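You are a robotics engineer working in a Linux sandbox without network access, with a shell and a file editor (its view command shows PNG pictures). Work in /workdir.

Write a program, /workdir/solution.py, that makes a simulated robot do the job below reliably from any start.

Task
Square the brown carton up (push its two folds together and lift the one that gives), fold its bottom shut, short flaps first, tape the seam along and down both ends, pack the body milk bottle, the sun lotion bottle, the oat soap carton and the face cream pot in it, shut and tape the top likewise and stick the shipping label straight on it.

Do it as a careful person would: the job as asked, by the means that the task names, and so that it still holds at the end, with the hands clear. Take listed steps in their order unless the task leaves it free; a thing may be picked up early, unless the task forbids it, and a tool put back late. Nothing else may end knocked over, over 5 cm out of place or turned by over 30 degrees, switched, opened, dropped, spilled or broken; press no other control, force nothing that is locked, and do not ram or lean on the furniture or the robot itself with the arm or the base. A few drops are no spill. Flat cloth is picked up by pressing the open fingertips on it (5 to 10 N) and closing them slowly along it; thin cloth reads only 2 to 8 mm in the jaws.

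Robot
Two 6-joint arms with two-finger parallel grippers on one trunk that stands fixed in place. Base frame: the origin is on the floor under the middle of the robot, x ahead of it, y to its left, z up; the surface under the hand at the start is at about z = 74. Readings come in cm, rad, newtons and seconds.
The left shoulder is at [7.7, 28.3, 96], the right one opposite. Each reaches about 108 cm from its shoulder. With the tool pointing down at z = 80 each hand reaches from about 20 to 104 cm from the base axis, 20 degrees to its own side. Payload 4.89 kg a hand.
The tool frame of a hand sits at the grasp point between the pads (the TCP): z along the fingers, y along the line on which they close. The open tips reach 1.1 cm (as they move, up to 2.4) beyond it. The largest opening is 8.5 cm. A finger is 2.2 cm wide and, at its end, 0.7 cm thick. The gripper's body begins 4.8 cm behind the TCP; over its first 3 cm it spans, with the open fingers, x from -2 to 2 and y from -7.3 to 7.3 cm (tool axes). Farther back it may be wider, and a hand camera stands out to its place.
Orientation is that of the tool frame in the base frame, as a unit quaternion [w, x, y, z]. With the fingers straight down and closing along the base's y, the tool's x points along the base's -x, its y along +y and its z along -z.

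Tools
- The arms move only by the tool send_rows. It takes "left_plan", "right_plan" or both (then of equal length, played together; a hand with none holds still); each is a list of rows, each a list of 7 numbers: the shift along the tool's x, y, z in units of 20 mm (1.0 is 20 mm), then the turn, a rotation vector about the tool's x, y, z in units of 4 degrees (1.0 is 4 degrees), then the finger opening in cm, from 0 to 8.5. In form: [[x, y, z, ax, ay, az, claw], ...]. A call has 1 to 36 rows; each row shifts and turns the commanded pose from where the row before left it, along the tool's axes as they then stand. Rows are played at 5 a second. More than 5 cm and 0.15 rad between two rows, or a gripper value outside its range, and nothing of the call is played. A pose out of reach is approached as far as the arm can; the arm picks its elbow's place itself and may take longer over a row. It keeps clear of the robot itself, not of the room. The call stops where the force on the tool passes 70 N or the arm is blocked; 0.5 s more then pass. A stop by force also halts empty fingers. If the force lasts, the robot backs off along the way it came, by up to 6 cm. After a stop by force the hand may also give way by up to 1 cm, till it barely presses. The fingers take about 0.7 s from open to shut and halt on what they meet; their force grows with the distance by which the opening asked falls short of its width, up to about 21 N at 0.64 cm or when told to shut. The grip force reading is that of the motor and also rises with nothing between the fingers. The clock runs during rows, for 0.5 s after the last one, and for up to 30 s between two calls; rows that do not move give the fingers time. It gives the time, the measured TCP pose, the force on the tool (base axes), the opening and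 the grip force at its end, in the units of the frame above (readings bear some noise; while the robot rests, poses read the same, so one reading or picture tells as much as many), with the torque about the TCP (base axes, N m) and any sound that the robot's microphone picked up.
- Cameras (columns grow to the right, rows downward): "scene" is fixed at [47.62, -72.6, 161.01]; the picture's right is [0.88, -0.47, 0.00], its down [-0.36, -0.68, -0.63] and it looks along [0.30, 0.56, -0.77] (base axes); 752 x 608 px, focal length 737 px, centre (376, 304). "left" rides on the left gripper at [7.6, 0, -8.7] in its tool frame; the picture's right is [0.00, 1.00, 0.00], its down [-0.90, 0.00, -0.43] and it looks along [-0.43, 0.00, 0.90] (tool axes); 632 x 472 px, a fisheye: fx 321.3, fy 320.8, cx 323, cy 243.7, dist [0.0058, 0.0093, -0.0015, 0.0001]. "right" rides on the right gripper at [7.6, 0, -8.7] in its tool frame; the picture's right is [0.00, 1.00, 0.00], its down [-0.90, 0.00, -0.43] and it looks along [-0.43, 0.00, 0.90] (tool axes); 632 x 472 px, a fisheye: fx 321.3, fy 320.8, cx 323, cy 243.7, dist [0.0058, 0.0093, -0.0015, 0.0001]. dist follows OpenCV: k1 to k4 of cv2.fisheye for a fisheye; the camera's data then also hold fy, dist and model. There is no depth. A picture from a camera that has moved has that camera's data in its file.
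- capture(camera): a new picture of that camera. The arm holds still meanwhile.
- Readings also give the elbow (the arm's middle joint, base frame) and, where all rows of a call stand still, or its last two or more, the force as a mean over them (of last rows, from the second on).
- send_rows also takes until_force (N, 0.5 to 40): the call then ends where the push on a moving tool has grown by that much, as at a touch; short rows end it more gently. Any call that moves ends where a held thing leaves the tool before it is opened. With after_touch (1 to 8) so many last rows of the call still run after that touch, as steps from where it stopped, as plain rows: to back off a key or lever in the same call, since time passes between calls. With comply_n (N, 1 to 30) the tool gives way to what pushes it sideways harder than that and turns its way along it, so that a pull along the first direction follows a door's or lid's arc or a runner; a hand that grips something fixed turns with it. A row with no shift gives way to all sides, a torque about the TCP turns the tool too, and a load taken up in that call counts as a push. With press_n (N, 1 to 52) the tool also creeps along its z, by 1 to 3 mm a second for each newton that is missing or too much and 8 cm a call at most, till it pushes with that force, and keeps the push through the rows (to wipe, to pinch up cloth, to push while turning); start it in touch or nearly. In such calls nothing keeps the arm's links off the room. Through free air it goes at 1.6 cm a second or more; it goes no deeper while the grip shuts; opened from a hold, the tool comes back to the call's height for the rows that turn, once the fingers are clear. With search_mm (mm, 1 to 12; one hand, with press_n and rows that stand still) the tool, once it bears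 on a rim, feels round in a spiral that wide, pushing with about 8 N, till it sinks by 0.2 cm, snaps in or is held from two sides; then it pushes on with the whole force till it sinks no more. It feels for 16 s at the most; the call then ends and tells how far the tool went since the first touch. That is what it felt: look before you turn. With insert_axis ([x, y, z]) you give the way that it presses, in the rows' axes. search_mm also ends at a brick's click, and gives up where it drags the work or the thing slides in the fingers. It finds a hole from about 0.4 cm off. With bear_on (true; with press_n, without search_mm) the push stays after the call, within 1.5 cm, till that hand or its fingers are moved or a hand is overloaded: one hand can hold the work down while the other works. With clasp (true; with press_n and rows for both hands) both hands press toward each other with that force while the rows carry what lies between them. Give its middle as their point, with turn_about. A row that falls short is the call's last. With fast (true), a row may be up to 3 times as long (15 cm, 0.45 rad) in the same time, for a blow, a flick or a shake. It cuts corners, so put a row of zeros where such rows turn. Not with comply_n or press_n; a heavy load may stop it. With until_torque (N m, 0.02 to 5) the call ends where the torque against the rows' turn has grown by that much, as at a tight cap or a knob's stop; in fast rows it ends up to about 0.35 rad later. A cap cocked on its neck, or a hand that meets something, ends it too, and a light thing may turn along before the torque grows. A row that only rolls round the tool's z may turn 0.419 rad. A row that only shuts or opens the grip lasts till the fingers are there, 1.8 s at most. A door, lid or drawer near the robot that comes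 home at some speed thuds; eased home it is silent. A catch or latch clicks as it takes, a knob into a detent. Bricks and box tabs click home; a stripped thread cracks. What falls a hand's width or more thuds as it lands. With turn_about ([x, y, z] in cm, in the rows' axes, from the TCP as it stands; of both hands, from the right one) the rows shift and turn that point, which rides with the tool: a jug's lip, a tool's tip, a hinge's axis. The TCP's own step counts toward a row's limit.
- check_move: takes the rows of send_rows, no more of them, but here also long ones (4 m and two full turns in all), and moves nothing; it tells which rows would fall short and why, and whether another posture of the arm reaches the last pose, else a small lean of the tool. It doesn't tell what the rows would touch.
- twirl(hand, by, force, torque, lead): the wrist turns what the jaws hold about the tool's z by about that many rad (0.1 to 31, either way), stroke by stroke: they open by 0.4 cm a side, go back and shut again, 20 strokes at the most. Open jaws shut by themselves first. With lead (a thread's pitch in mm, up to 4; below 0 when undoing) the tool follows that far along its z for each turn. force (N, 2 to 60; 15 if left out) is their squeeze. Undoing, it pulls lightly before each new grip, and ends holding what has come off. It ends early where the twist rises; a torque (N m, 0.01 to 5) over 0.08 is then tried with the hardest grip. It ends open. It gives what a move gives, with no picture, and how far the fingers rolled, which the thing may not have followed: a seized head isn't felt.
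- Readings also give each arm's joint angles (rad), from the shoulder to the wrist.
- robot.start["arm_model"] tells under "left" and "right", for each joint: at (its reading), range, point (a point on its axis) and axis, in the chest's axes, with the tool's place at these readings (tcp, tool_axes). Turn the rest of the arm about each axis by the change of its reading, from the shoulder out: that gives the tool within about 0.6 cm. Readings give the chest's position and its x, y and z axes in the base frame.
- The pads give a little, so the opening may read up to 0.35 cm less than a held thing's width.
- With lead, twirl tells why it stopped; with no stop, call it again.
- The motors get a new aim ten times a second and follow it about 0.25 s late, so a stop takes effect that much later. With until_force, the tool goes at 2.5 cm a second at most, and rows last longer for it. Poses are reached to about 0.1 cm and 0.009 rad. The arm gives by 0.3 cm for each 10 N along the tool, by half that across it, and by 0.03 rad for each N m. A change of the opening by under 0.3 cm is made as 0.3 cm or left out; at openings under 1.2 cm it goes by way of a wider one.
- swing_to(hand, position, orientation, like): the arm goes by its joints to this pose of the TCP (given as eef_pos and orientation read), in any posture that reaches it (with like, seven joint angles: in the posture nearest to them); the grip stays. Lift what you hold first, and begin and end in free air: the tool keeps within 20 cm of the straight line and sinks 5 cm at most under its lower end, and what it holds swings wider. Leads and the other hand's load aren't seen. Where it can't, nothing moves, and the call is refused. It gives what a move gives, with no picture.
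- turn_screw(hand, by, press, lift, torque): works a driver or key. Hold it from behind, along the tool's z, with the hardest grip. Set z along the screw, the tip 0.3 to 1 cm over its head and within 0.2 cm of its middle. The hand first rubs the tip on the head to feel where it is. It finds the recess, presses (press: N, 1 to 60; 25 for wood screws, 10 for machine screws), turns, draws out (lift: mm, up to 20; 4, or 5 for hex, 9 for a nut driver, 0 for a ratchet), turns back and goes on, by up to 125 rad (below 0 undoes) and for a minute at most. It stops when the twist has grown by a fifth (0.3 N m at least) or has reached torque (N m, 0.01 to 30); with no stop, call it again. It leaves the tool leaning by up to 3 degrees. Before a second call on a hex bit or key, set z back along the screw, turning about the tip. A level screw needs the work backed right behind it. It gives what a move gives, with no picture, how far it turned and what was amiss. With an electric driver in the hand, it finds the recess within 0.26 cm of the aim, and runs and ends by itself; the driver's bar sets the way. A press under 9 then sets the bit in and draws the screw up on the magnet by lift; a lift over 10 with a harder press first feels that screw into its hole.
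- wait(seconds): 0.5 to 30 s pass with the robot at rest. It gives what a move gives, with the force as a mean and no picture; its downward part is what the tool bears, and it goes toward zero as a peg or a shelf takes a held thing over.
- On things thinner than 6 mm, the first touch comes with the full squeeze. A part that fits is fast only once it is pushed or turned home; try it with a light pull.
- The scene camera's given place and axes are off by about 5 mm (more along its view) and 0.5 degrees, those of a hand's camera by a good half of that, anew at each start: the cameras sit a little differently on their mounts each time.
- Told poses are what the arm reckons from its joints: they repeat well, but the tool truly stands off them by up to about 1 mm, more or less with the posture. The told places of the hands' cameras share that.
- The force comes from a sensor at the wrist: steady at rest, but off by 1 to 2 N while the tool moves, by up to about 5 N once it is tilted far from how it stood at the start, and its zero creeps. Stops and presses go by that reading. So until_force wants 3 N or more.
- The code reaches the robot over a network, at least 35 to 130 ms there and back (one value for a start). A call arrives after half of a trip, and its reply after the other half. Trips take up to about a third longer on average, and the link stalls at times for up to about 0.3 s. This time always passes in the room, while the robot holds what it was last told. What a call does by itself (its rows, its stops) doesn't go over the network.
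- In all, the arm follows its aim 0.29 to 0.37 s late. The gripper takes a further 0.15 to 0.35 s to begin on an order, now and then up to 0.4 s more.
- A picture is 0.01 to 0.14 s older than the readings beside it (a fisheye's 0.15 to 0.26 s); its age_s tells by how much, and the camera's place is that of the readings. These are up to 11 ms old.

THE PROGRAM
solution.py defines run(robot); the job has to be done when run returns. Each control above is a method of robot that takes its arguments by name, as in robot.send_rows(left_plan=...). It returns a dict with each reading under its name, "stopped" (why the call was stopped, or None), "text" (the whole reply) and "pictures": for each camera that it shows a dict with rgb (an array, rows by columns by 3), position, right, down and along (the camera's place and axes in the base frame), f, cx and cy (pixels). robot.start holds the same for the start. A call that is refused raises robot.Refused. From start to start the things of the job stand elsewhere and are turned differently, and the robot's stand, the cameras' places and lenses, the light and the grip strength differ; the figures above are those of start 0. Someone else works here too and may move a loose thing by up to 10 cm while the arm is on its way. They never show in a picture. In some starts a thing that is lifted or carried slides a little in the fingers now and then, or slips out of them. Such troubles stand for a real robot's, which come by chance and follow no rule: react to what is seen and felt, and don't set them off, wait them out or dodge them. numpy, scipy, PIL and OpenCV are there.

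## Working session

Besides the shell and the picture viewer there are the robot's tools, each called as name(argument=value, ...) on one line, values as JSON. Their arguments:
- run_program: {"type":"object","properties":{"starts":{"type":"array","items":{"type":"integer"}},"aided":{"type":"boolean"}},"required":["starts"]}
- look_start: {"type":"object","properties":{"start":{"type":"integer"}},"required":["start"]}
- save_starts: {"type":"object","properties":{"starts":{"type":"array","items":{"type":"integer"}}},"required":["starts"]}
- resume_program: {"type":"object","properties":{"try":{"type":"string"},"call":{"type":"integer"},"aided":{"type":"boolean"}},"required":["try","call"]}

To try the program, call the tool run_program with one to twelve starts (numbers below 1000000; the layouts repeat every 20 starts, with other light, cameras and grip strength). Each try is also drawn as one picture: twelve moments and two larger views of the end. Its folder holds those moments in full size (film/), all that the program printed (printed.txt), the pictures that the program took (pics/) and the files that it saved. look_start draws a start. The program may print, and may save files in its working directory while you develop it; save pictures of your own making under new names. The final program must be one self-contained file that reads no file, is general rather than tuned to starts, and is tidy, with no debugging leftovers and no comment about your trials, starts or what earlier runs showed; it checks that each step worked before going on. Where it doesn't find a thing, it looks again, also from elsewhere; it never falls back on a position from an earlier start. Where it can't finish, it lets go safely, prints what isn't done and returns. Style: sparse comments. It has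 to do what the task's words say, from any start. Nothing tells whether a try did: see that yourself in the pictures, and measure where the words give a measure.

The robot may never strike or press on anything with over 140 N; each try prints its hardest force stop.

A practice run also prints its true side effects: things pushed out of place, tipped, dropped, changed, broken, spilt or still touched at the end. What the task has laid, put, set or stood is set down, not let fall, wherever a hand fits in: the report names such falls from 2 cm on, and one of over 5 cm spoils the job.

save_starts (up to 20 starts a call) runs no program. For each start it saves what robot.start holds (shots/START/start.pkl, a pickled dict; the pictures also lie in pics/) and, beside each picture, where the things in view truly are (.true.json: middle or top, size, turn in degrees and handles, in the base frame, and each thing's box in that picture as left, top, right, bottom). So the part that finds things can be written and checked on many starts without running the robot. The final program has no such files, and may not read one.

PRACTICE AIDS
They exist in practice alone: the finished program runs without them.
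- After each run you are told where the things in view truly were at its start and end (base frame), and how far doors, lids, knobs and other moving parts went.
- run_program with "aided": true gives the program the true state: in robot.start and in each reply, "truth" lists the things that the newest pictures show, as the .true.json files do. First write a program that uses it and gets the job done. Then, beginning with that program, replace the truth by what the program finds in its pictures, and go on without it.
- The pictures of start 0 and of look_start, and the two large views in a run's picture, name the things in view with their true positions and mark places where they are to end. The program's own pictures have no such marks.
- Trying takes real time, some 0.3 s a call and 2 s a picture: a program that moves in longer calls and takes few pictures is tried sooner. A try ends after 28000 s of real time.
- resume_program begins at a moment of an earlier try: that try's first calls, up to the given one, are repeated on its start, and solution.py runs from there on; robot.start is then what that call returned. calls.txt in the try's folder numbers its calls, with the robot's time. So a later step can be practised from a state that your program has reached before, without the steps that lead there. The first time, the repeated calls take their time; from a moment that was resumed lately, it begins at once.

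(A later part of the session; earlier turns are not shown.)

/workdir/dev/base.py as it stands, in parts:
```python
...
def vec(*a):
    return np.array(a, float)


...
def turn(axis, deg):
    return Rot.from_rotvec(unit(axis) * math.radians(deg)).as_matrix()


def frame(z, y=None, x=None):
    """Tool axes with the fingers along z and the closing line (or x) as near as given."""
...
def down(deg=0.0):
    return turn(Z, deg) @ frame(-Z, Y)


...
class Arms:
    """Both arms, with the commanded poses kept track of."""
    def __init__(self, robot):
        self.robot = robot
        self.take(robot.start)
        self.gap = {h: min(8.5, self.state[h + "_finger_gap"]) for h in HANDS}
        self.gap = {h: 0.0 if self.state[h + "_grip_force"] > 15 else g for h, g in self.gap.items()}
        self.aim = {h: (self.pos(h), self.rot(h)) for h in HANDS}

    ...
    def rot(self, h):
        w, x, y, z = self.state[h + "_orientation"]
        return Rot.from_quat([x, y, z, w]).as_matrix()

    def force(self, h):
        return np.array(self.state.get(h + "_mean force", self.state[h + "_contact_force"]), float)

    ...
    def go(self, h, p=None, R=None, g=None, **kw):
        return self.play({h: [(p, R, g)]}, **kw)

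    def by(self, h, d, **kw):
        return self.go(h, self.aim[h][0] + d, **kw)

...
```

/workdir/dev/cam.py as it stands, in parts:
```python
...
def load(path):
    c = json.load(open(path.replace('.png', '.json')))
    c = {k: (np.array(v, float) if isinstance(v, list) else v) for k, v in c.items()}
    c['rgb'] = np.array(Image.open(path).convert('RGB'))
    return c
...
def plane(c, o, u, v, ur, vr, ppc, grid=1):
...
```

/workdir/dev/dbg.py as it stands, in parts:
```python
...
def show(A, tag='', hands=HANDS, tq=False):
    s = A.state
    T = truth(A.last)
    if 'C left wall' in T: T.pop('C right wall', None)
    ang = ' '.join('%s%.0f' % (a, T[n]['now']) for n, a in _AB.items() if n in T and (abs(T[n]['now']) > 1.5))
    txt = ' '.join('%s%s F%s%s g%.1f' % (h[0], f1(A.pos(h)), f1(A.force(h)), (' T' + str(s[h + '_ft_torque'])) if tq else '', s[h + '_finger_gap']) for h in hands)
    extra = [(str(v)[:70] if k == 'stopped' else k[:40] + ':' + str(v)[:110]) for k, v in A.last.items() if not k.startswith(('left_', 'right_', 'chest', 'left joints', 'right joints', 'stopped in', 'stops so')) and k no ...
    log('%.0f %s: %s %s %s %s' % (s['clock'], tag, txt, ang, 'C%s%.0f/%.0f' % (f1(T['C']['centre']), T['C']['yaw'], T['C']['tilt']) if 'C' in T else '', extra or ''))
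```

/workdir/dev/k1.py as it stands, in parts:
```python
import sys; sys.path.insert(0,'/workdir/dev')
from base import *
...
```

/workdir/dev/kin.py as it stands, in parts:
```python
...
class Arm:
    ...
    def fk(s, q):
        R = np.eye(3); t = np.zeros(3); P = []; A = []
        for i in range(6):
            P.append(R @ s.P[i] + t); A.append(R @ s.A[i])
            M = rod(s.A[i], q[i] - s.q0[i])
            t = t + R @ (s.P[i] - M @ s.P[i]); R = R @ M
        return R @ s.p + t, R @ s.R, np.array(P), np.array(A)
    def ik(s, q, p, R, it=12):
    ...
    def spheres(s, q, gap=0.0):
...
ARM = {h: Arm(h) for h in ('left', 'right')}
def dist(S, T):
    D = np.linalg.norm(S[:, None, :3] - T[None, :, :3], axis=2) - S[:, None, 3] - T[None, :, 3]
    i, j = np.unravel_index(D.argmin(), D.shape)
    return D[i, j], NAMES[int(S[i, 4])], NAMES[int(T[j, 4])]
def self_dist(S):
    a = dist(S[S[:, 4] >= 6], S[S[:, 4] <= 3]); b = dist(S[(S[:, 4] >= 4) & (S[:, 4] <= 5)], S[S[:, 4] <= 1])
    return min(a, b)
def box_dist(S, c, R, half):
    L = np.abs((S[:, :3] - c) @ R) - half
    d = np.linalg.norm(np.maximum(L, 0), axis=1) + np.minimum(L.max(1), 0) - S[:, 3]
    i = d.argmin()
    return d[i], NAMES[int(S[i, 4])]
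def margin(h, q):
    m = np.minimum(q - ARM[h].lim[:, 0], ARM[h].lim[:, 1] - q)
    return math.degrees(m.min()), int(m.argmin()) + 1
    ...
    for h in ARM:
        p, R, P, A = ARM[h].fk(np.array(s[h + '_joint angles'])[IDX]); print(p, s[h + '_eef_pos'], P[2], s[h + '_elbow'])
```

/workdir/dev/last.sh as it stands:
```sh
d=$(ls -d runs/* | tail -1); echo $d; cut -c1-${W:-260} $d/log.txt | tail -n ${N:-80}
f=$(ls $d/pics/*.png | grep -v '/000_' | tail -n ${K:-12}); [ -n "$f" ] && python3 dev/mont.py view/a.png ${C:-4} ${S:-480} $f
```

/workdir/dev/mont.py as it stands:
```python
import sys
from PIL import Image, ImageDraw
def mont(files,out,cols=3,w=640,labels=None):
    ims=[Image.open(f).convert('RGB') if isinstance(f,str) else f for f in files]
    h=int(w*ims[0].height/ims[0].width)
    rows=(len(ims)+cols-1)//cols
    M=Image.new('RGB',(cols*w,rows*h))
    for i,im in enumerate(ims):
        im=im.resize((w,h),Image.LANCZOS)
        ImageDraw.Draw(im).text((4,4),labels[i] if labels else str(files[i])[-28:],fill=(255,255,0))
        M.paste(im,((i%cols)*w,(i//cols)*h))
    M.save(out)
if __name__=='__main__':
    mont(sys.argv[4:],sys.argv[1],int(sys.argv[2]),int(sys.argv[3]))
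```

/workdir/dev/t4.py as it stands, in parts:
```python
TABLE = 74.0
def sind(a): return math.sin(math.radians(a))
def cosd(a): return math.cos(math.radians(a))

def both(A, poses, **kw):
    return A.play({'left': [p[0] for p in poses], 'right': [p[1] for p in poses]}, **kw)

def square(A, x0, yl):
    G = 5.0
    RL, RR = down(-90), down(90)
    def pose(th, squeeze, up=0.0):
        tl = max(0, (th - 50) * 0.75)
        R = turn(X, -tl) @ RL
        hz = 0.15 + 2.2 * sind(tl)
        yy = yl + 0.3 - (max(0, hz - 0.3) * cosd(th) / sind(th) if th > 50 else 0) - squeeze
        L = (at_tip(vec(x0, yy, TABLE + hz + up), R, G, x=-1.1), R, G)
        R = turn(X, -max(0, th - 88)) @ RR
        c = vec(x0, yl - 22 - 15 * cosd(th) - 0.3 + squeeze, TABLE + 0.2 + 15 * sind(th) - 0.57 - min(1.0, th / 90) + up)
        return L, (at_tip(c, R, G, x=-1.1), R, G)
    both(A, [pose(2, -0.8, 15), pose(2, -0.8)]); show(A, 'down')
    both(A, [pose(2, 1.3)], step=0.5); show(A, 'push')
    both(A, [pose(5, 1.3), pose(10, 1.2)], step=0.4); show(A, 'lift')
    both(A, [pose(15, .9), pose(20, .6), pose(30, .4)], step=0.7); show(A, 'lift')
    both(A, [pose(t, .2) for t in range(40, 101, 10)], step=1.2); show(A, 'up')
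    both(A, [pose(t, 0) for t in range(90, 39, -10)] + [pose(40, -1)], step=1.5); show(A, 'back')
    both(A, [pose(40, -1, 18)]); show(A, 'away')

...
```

```bash
cd /workdir; C=4 S=480 bash dev/last.sh; tail -3 $(ls -d runs/* | tail -1)/calls.txt
```

```text
runs/007_start8
5 down: l(54.9 19.4 76.2) F(0.3 0.4 1.7) g5.0 r(54.8 -21.9 76.1) F(-0.6 -0.4 1.8) g5.0 W2 C(54.8 6.2 74.2)-90/0 
6 push: l(54.8 18.3 76.2) F(-0.1 31.9 2.5) g5.0 r(54.8 -20.8 76.1) F(-0.8 -30.4 1.9) g5.0 W2 C(54.8 6.2 74.2)-90/0 
8 lift: l(54.8 18.3 76.2) F(-0.4 29.9 2.3) g5.0 r(54.8 -20.6 78.2) F(-1.3 -29.4 2.3) g5.0 W10 C(54.9 6.2 74.2)-90/0 
11 lift: l(54.8 18.5 76.2) F(0.0 10.3 1.4) g5.0 r(54.8 -19.1 82.9) F(0.2 -10.0 2.3) g5.0 W29 C(54.8 6.3 74.2)-90/0 
16 up: l(54.8 19.7 76.5) F(-0.3 2.6 -1.5) g5.0 r(54.7 -3.0 89.6) F(0.1 -1.6 0.4) g5.0 W105 C(54.8 6.6 74.9)-90/4 
19 back: l(54.8 19.6 76.2) F(0.0 -0.4 -0.3) g5.0 r(54.8 -18.7 84.8) F(0.6 0.1 -0.3) g5.0 W43 C(54.9 6.1 74.2)-90/0 
21 away: l(54.8 19.6 94.2) F(0.0 -0.6 -0.6) g5.0 r(54.7 -18.6 102.8) F(0.0 0.0 -0.6) g5.0 W43 C(54.9 6.1 74.2)-90/0 
25 at flaps: l(39.9 10.5 95.9) F(1.4 2.9 -0.5) T[-0.16, 0.03, -0.35] g5.0 r(40.8 -14.4 97.5) F(1.0 0.0 -0.4) T[0.01, -0.05, 0.11] g5.0 W43 C(54.9 6.1 74.2)-90/0 ["right hand out of reach, approached as f:row 16 (row 16: the arm would meet the robot's body; sho
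28 grip: l(43.0 11.3 83.2) F(0.7 3.5 0.0) T[-0.18, 0.03, -0.42] g0.0 r(43.1 -11.6 84.7) F(1.4 -0.1 0.3) T[-0.05, -0.01, 0.12] g0.0 W33 C(55.0 6.4 74.2)-90/0 ["left hand out of reach, approached as fa:row 6 (row 6: the arm would meet the robot's body; short by 
30 lift: l(44.0 17.1 92.0) F(1.0 2.9 -0.2) T[-0.12, 0.0, -0.35] g0.0 r(44.0 -5.0 92.0) F(1.2 -0.6 -0.2) T[-0.01, -0.07, 0.16] g0.0 W33 C(55.0 6.4 74.2)-90/0 
32 90: l(44.0 17.1 92.0) F(0.2 2.0 -0.5) T[-0.14, -0.07, -0.28] g0.0 r(44.0 -5.0 92.1) F(0.8 -0.8 -0.4) T[0.03, -0.08, 0.13] g0.0 W33 C(55.0 6.4 74.2)-90/0 
37 up: l(54.8 17.1 102.8) F(-0.3 -0.9 1.9) T[0.07, -0.17, -0.05] g0.0 r(54.9 -5.0 102.8) F(-0.2 -0.1 -0.1) T[0.01, 0.0, -0.02] g0.0 W33 C(55.0 6.4 74.2)-90/0 
38 bend: l(54.8 17.1 102.8) F(-0.1 -0.5 1.1) T[0.03, -0.11, -0.01] g0.0 r(54.9 -4.9 102.8) F(0.3 -0.6 0.1) T[0.07, 0.04, -0.06] g0.0 W33 C(55.0 6.4 74.2)-90/0 
40 bend: l(54.8 17.1 102.8) F(0.3 0.1 0.6) T[-0.03, -0.01, 0.01] g0.0 r(54.9 -4.9 102.8) F(-0.3 -0.8 0.1) T[0.11, -0.03, -0.05] g0.0 W33 C(55.0 6.4 74.2)-90/0 
41 bend: l(54.8 17.1 102.8) F(-0.3 0.3 0.4) T[-0.06, -0.07, 0.05] g0.0 r(54.9 -4.9 102.8) F(-0.2 -0.7 0.0) T[0.08, -0.02, -0.04] g0.0 W33 C(55.0 6.4 74.2)-90/0 
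43 bend: l(54.9 17.0 102.8) F(-0.2 -0.7 0.6) T[0.04, -0.08, -0.02] g0.0 r(54.9 -4.9 102.8) F(-0.3 -0.7 0.1) T[0.09, -0.02, -0.05] g0.0 W33 C(55.0 6.4 74.2)-90/0 
44 bend: l(54.9 17.1 102.8) F(0.1 -0.6 0.5) T[0.03, -0.02, -0.02] g0.0 r(54.9 -4.9 102.8) F(-0.2 -0.7 -0.2) T[0.09, 0.01, -0.06] g0.0 W33 C(55.0 6.4 74.2)-90/0 
45 bend: l(54.8 17.1 102.8) F(0.4 -0.6 1.1) T[0.02, -0.03, -0.04] g0.0 r(54.9 -4.9 102.8) F(0.1 0.0 -0.1) T[0.01, 0.03, -0.03] g0.0 W33 C(55.0 6.4 74.2)-90/0 
47 bend: l(54.8 17.1 102.9) F(0.4 -1.2 0.8) T[0.09, 0.0, -0.06] g0.0 r(54.9 -4.9 102.8) F(0.2 -0.1 0.1) T[0.01, 0.04, -0.02] g0.0 W33 C(55.0 6.4 74.2)-90/0 
48 bend: l(54.8 17.1 102.8) F(-0.2 -0.7 1.4) T[0.04, -0.13, -0.04] g0.0 r(54.8 -4.9 102.8) F(-0.3 -0.2 0.3) T[0.04, -0.03, -0.03] g0.0 W33 C(55.0 6.4 74.2)-90/0 
50 set: l(58.0 11.0 97.5) F(0.1 -0.4 1.4) T[0.0, -0.08, -0.01] g0.0 r(58.0 -11.0 97.5) F(0.0 -0.4 0.1) T[0.04, -0.01, -0.03] g0.0 W33 C(55.0 6.4 74.2)-90/0 
53 open: l(58.0 11.0 97.5) F(-0.1 -0.4 1.5) T[-0.01, -0.11, -0.01] g4.0 r(58.0 -11.0 97.5) F(-0.0 -0.2 0.2) T[0.03, 0.01, 0.0] g4.0 W33 C(55.0 6.4 74.2)-90/0 
54 out: l(61.0 11.0 102.6) F(-0.4 -0.9 1.1) g4.0 r(61.0 -11.1 102.6) F(0.0 -0.3 -0.2) g4.0 W33 C(55.0 6.4 74.2)-90/0 
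{'C': {'name': 'brown carton', 'centre': [55.0, 6.4, 74.2], 'size': [22.0, 10.1, 0.4], 'yaw': -90.0, 'tilt': 0, 'foot_top_z': [74.0, 74.3]}, 'body milk bottle': {'name': 'body milk bottle', 'centre': [70.2, 44.4, 75.7], 'size': [4.6, 2.6, 11.1], 'yaw': -35.0, 
26 52.9 s wait
27 54.1 s send_rows
28 54.3 s capture
```

View /workdir/view/a.png

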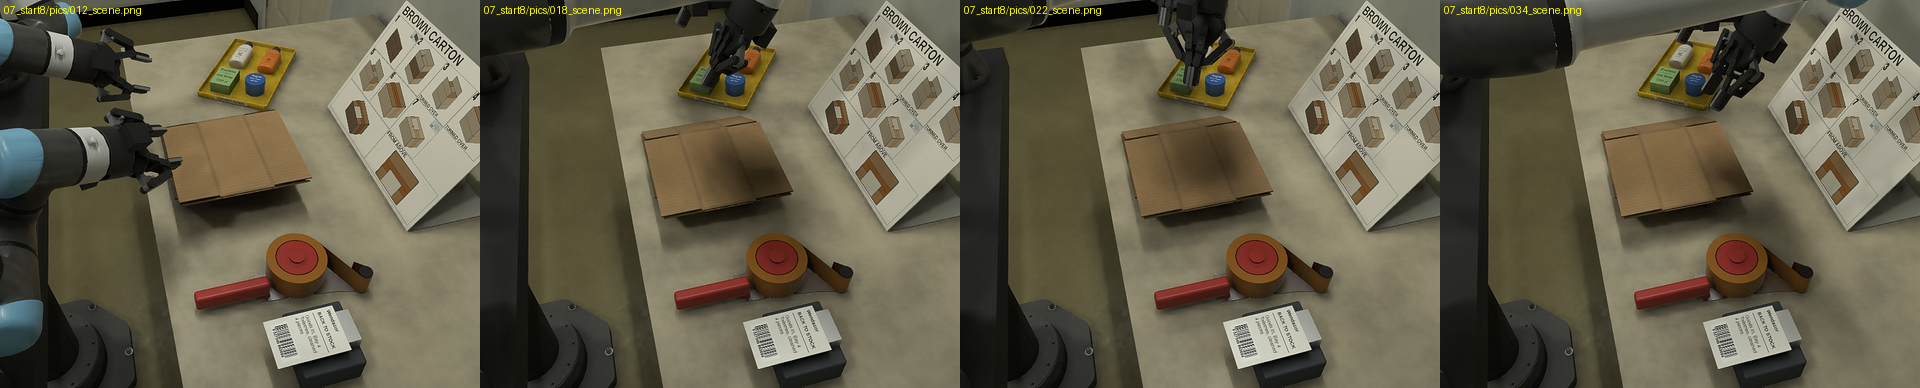

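```bash
cd /workdir; python3 - <<'E'
import sys; sys.path.insert(0,'dev')
from cam import *
ims=[plane(load(f),(0,0,79.75),(0,-1,0),(1,0,0),(-60,60),(-15,35),7.5,grid=5) for f in ('shots/1/pics/000_scene.png','shots/9/pics/000_scene.png','shots/8/pics/000_scene.png','shots/3/pics/000_scene.png')]
im=np.vstack([np.hstack(ims[:2]),np.hstack(ims[2:])]); im=(255*(im/255.)**0.6).astype(np.uint8)
Image.fromarray(im).save('view/a.png')
E
grep -o "would meet.*" runs/007_start8/log.txt
```

```text
would meet the robot's body; short by 1.0 cm and 0.122 rad)"]
would meet the robot's body; short by 1.7 cm and 0.017 rad)", "right hand out of reach, approached as f:row 6 (row 6: the arm would meet the robot's body; short by 2.7 cm and 0.07 rad)"]
```

View /workdir/view/a.png

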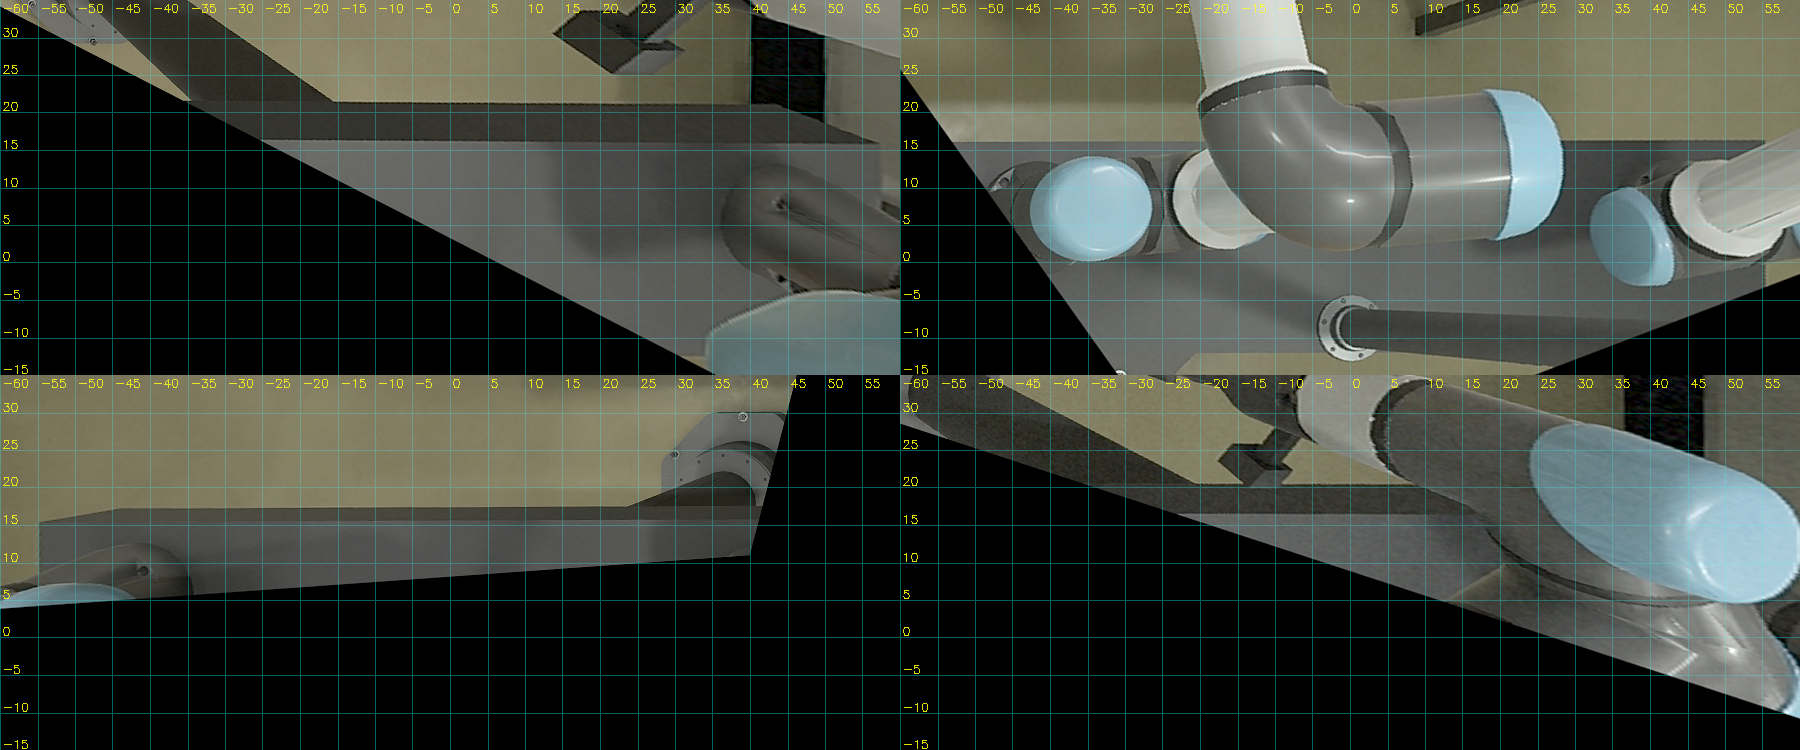

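```bash
cd /workdir; cat > dev/fake.py <<'E'
import sys; sys.path.insert(0, '/workdir/dev')
from kin import *
class Fake:
    class Refused(Exception): pass
    def __init__(s, edge=36, q=None):
        s.q = q or {h: ARM[h].q0.copy() for h in ARM}
        s.g = {h: 8.5 for h in ARM}; s.cmd = {h: ARM[h].fk(s.q[h])[:2] for h in ARM}
        s.t = 0; s.edge = edge; s.extra = {}; s.boxes = {}
        s.reset(); s.start = s.reply()
    def reset(s): s.worst = {}
    def note(s, k, v):
        if k not in s.worst or v[0] < s.worst[k][0]: s.worst[k] = v
    def report(s, lim=None):
        lim = lim or dict(err=-0.2, lim=12, sing=14, self=3, stand=4, other=3, table=1)
        out = ' '.join('%s[%s]' % (k, ' '.join('%.1f' % x if isinstance(x, float) else str(x) for x in v)) for k, v in sorted(s.worst.items()) if v[0] < lim.get(k.split('.')[0], 1.0))
        s.reset(); return out
    def reply(s):
        r = {'stopped': None, 'clock': s.t, 'pictures': {}, 'text': ''}
        for h in ARM:
            p, R = ARM[h].fk(s.q[h])[:2]; x, y, z, w = Rot.from_matrix(R).as_quat()
            r.update({h + '_eef_pos': list(p), h + '_orientation': [w, x, y, z], h + '_contact_force': [0, 0, 0], h + '_ft_torque': [0, 0, 0], h + '_finger_gap': s.g[h], h + '_grip_force': 0,
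                      h + '_joint angles': list(np.insert(s.q[h], 2, 0))})
        return r
    def check(s):
        S = {}
        for h in ARM:
            S[h] = ARM[h].spheres(s.q[h], s.g[h])
            if h in s.extra:
                p, R = ARM[h].fk(s.q[h])[:2]; E = s.extra[h].copy(); E[:, :3] = p + E[:, :3] @ R.T; S[h] = np.vstack([S[h], E])
            k = '.' + h[0]; M = S[h][S[h][:, 4] >= 3]
            s.note('lim' + k, margin(h, s.q[h])); s.note('sing' + k, (math.degrees(min(abs(s.q[h][4]), math.pi - abs(s.q[h][4]))),))
            s.note('self' + k, self_dist(S[h]))
            s.note('stand' + k, box_dist(M, np.array([2, 0, 75.75]), np.eye(3), np.array([14, 55, 4])))
            s.note('table' + k, box_dist(M[M[:, 4] != 10], np.array([s.edge + 40, 0, 72]), np.eye(3), np.array([40, 80, 2])))
            for n, b in s.boxes.items(): s.note(n + k, box_dist(M[M[:, 4] != 10], *b))
        s.note('other', dist(S['left'], S['right']))
    def send_rows(s, left_plan=None, right_plan=None, **kw):
        P = {h: p for h, p in (('left', left_plan), ('right', right_plan)) if p}
        n = len(next(iter(P.values()))); assert n <= 36
        for i in range(n):
            for h in P:
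                r = np.array(P[h][i], float); p, R = s.cmd[h]
                assert np.linalg.norm(r[:3]) * 2 <= 5 and np.linalg.norm(r[3:6]) * 4 <= math.degrees(0.15 if np.abs(r[3:5]).max() > 1e-6 else .419), r
                s.cmd[h] = (p + R @ r[:3] * 2, R @ Rot.from_rotvec(np.radians(r[3:6] * 4)).as_matrix()); s.g[h] = r[6]
                s.q[h], e = ARM[h].ik(s.q[h], *s.cmd[h]); s.note('err.' + h[0], (-e,))
            if i % 2 == 0 or i == n - 1: s.check()
        s.t += 0.2 * n + 0.8
        return s.reply()
    def wait(s, seconds): s.t += seconds + 0.6; return s.reply()
    def capture(s, camera): return {'pictures': {}, 'stopped': None}
def load(files, fake, quiet=False):
    ns = {}
    import os; os.chdir('/tmp')
    for f in files: exec(compile(open('/workdir/' + f).read(), f, 'exec'), ns)
    def show(A, tag='', *a, **k):
        r = A.robot.report()
        if r or not quiet: print('  %s: %s' % (tag, r))
    ns['show'] = show; ns['log'] = lambda *a: None
    return ns
E
cat > dev/k2.py <<'E'
from fake import *
ns = load(['dev/base.py','dev/dbg.py','dev/t4.py'], None); globals().update(ns)
for x0,yc in ((54.8,6),(60,6),(60,20),(66,3),(74,8)):
  for pitch in (30,45):
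    F=Fake(edge=x0-16); A=Arms(F)
    def hands(th, g, out=0.0, M=np.eye(3), c=None):
        w = vec(0, -cosd(th), sind(th))
        c = vec(x0, yc, TABLE + 0.2) + 7.5 * w if c is None else c
        R = M @ frame(X * cosd(pitch) - w * sind(pitch), x=-w)
        return [(c + M @ vec(-10.8, s * 11, 0)-M@w*1.5 - R[:, 2] * out, R, g) for s in (1, -1)]
    th=45;P = hands(th, 5, 6)
    both(A, [[(p + 14 * Z, R, g) for p, R, g in P], P, hands(th, 5)]); a=F.report()
    c = vec(x0, yc, 92)
    both(A, [hands(th, 0, c=c),hands(90, 0, c=c)]+[hands(90, 0, c=c, M=turn(Y, a)) for a in range(10, 91, 10)]); b=F.report()
    both(A, [hands(t, 0, c=c, M=turn(Y,90)) for t in (110,130,150)])
    print(x0,yc,pitch,a,'|',b,'|',F.report())
E
cd dev; python3 k2.py
```

```text
54.8 6 30 lim.r[-9.5 4] self.l[-0.3 cam fore] self.r[0.6 body upper] stand.l[-3.0 w2] stand.r[-5.9 w2] | lim.r[4.4 4] self.l[-0.3 cam fore] stand.l[-2.4 w2] stand.r[-0.8 w2] | 
54.8 6 45 lim.r[1.6 4] self.r[-0.1 body upper] stand.r[-0.5 w2] | self.l[2.3 cam fore] stand.r[1.8 w2] | 
60 6 30 lim.r[1.3 4] self.l[-0.3 cam fore] stand.l[-0.4 w2] stand.r[-0.8 w2] | lim.r[10.7 4] self.l[-0.1 cam fore] stand.l[2.3 w2] | 
60 6 45 lim.r[11.2 3] self.l[2.4 cam fore] stand.r[3.9 w2] | self.l[1.8 cam fore] | 
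60 20 30 lim.l[11.8 4] self.l[0.9 cam fore] stand.l[-1.5 w2] stand.r[-0.1 w2] | lim.l[6.6 3] self.l[2.0 body upper] stand.l[3.0 w2] | lim.r[0.6 3]
60 20 45 self.l[1.6 cam fore] stand.r[3.6 w2] | err.r[-4.5] lim.l[10.9 3] lim.r[8.6 3] self.l[1.6 cam fore] | err.r[-10.4] lim.r[8.6 3]
66 3 30 lim.r[6.2 4] self.l[-0.3 cam fore] stand.l[3.9 w2] | self.l[0.1 cam fore] | 
66 3 45 self.l[2.1 cam fore] self.r[2.8 body fore] | self.l[1.7 cam fore] | err.r[-1.3] lim.r[-5.6 3]
74 8 30 self.l[0.5 cam fore] | err.r[-2.5] lim.r[-17.9 3] self.l[1.3 cam fore] | err.r[-3.6] lim.r[-17.9 3] self.r[2.5 cam fore]
74 8 45 self.l[1.5 cam fore] | err.l[-11.0] err.r[-13.1] lim.l[1.6 3] lim.r[1.0 3] self.l[1.5 cam fore] | err.l[-10.6] err.r[-13.4] lim.l[-57.3 3] lim.r[1.0 3]
```

```bash
cd /workdir; python3 - <<'E'
s=open('dev/t4.py').read()
open('dev/common.py','w').write(s[:s.index('def square')])
E
cat > dev/t5.py <<'E'
def run(robot):
    A = Arms(robot)
    x0 = 54.8
    h = 'right'
    both(A, [[(vec(x0, 12, 90), down(-90), 0.0), (vec(x0, -12, 80), down(90), 0.0)]])
    A.by(h, -4 * Z, until_force=4, step=0.4); show(A, 'touch', [h])
    A.by(h, -0.5 * Z); A.wait(); show(A, 'press', [h])
    for i in range(3):
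        A.by(h, 1.0 * Y, step=0.3); show(A, 'drag', [h])
    A.by(h, 3 * Z)
    A.go('left', vec(x0, 14, 80)); A.by('left', -4 * Z, until_force=4, step=0.4); A.by('left', -1.6 * Z); show(A, 'hold')
    A.by(h, -4 * Z, until_force=4, step=0.4); A.by(h, -0.3 * Z); A.wait(); show(A, 'press', [h])
    for i in range(3):
        A.by(h, -1.0 * Y, step=0.3); show(A, 'drag', [h])
    A.by(h, 3 * Z)
    A.go(h, R=turn(X, 30) @ down(90))
    A.by(h, -4 * Z, until_force=4, step=0.4); A.by(h, -0.3 * Z); A.wait(); show(A, 'press tilted', [h])
    for i in range(3):
        A.by(h, -1.0 * Y, step=0.3); show(A, 'drag', [h])
    for i in range(3):
        A.by(h, 1.0 * Y, step=0.3); show(A, 'drag', [h])
    A.by(h, 3 * Z); A.go(h, R=down(90))
    A.by('left', 4 * Z)
    A.go(h, vec(x0, 0, 80), g=8.5); A.by(h, -5 * Z, until_force=4, step=0.4); A.by(h, -0.7 * Z); A.wait(); show(A, 'press open', [h])
    A.by('left', 10 * Z + 15 * Y)
    A.go(h, R=down(70), dturn=0.05); show(A, 'twist', [h], tq=True)
    A.go(h, R=down(90), dturn=0.05); show(A, 'twist', [h], tq=True)
E
cat dev/base.py dev/dbg.py dev/common.py dev/t5.py > solution.py
```

```text
(no output)
```

run_program(starts=[8], aided=true)

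```text
start 8: the program ran to its end; ended at 63 s after 38 calls; force stops 0; side effects: carton back is still touched; picture: runs/008_start8/film.png
truly, at the start (base frame, cm): brown carton middle [54.8, 6.2, 74.2], turned -90.0 degrees; body milk bottle middle [70.2, 44.4, 75.7], turned -35.0 degrees; brown carton inside top [50.3, 6.2, 81.8], turned -90.0 degrees; sun lotion bottle middle [77.1, 39.6, 75.7], turned -35.0 degrees; oat soap carton middle [62.2, 32.8, 75.9], turned -35.0 degrees; face cream pot middle [69.1, 28.0, 76.4], turned -35.0 degrees; shipping label middle [56.3, -44.0, 81.5], turned -90.0 degrees; brown carton back wall middle [54.8, -8.8, 75.1], turned to 178.0 degrees (shut 90.0, open 0.0); brown carton right wall middle [54.8, -12.3, 74.4], turned to 2.0 degrees (shut 90.0, open 0.0); brown carton back top flap middle [63.7, -8.8, 75.1], turned to 0.0 degrees (shut 90.0, open 0.0); brown carton back bottom flap middle [45.9, -8.8, 75.1], turned to 0.0 degrees (shut 90.0, open 0.0); brown carton right top flap middle [63.3, -12.3, 74.4], turned to -0.0 degrees (shut 90.0, open 0.0); brown carton right bottom flap middle [46.3, -12.3, 74.4], turned to -0.0 degrees (shut 90.0, open 0.0); yellow kit tray middle [69.9, 36.6, 74.9], turned -35.0 degrees; red tape gun middle [56.8, -29.5, 76.9], turned 0.0 degrees; brown carton front top flap middle [63.7, 6.2, 74.2], turned to 0.0 degrees (shut 90.0, open 0.0)
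truly, at the end (base frame, cm): brown carton middle [56.3, 8.6, 74.2], turned -97.0 degrees; body milk bottle middle [70.2, 44.4, 75.7], turned -35.0 degrees; brown carton inside top [51.8, 9.1, 81.8], turned -97.0 degrees; sun lotion bottle middle [77.1, 39.6, 75.7], turned -35.0 degrees; oat soap carton middle [62.2, 32.8, 75.9], turned -35.0 degrees; face cream pot middle [69.1, 28.0, 76.4], turned -35.0 degrees; shipping label middle [56.3, -44.0, 81.5], turned -90.0 degrees; brown carton back wall middle [54.4, -6.3, 75.1], turned to 178.0 degrees (shut 90.0, open 0.0); brown carton right wall middle [53.9, -9.8, 74.4], turned to 2.0 degrees (shut 90.0, open 0.0); brown carton back bottom flap middle [45.6, -5.2, 75.1], turned to 0.0 degrees (shut 90.0, open 0.0); brown carton back top flap middle [63.2, -7.4, 75.1], turned to 0.0 degrees (shut 90.0, open 0.0); brown carton left wall middle [56.7, 12.0, 74.8], turned to 2.0 degrees (shut 90.0, open 0.0); brown carton front bottom flap middle [47.5, 9.7, 74.2], turned to 0.1 degrees (shut 90.0, open 0.0); brown carton front top flap middle [65.1, 7.4, 74.2], turned to 0.1 degrees (shut 90.0, open 0.0); brown carton right bottom flap middle [45.5, -8.7, 74.4], turned to 0.0 degrees (shut 90.0, open 0.0); brown carton right top flap middle [62.4, -10.9, 74.4], turned to 0.0 degrees (shut 90.0, open 0.0)
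truly, parts that move: brown carton back wall turns from 90 (shut) to 0 (open) degrees: 178 at the start, 178 to 178 on the way, 178 at the end; brown carton right wall turns from 90 (shut) to 0 (open) degrees: 2 at the start, 2 to 2 on the way, 2 at the end; brown carton back top flap turns from 90 (shut) to 0 (open) degrees: 0 at the start, 0 to 0 on the way, 0 at the end; brown carton back bottom flap turns from 90 (shut) to 0 (open) degrees: 0 at the start, 0 to 0 on the way, 0 at the end; brown carton right top flap turns from 90 (shut) to 0 (open) degrees: -0 at the start, -0 to -0 on the way, 0 at the end; brown carton right bottom flap turns from 90 (shut) to 0 (open) degrees: -0 at the start, -0 to -0 on the way, 0 at the end; brown carton front top flap turns from 90 (shut) to 0 (open) degrees: 0 at the start, 0 to 0.1 on the way, 0.1 at the end; brown carton left wall turns from 90 (shut) to 0 (open) degrees: 2 at the start, 2 to 2 on the way, 2 at the end
```

```bash
cd /workdir; W=130 bash dev/last.sh
```

```text
runs/008_start8
6 touch: r(54.8 -12.0 77.5) F(-0.2 -0.7 1.7) g0.0 W2 C(54.8 6.2 74.6)-90/2 ['stopped in row 9 (right hand): the force on the tool 
8 press: r(54.8 -12.0 77.4) F(-2.6 -2.3 11.9) g0.0 W2 C(54.8 6.2 74.6)-90/2 
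10 drag: r(54.9 -11.2 77.4) F(-1.9 -5.0 11.6) g0.0 W2 C(54.9 6.9 74.6)-90/2 
11 drag: r(54.9 -10.1 77.4) F(0.4 -4.9 10.9) g0.0 W2 C(55.0 7.9 74.6)-90/2 
13 drag: r(54.9 -9.2 77.5) F(-0.2 -5.5 11.6) g0.0 W2 C(55.0 8.7 74.6)-90/2 
19 hold: l(54.8 14.1 77.2) F(-9.7 5.2 38.9) g0.0 r(54.7 -9.0 80.0) F(0.4 -0.2 -0.5) g0.0 W2 C(55.0 8.7 74.2)-90/0 
23 press: r(54.8 -9.0 77.7) F(-1.4 -0.9 7.4) g0.0 W2 C(55.1 8.7 74.2)-90/0 
25 drag: r(54.8 -9.8 77.6) F(-0.6 3.4 7.1) g0.0 W2 C(55.1 8.7 74.2)-91/0 
27 drag: r(54.9 -10.8 77.6) F(-0.3 3.5 6.8) g0.0 W2 C(55.1 8.7 74.2)-91/0 
28 drag: r(54.8 -11.8 77.6) F(-0.3 4.2 7.1) g0.0 W2 C(55.1 8.7 74.2)-91/0 
36 press tilted: r(54.8 -12.0 77.8) F(-0.2 0.6 5.5) g0.0 W2 C(55.1 8.7 74.3)-91/1 
37 drag: r(54.7 -12.9 77.8) F(0.4 3.5 4.9) g0.0 W2 C(55.1 8.7 74.3)-91/1 
39 drag: r(54.8 -13.9 77.8) F(0.3 2.9 4.6) g0.0 W2 C(55.1 8.6 74.3)-91/1 
40 drag: r(54.9 -14.9 77.8) F(0.7 3.0 4.0) g0.0 W2 C(55.1 8.6 74.3)-91/1 
42 drag: r(54.9 -14.2 77.8) F(-0.1 -2.1 4.2) g0.0 W2 C(55.1 8.7 74.3)-91/1 
44 drag: r(54.8 -13.1 77.8) F(0.3 -2.2 4.9) g0.0 W2 C(55.1 8.7 74.3)-91/1 
45 drag: r(54.8 -12.2 77.8) F(0.6 -2.8 5.1) g0.0 W2 C(55.1 8.7 74.3)-91/1 
56 press open: r(54.8 0.0 76.3) F(-2.9 -2.7 14.7) g8.6 W2 C(55.2 8.7 74.2)-91/0 
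60 twist: r(55.0 0.1 76.3) F(1.0 0.0 11.7) T[-0.11, -0.24, 0.28] g8.6 W2 C(56.6 8.4 74.2)-99/0 
63 twist: r(54.9 0.1 76.2) F(0.0 0.1 10.0) T[0.04, 0.02, -0.25] g8.7 W2 C(56.3 8.6 74.2)-97/0 
```

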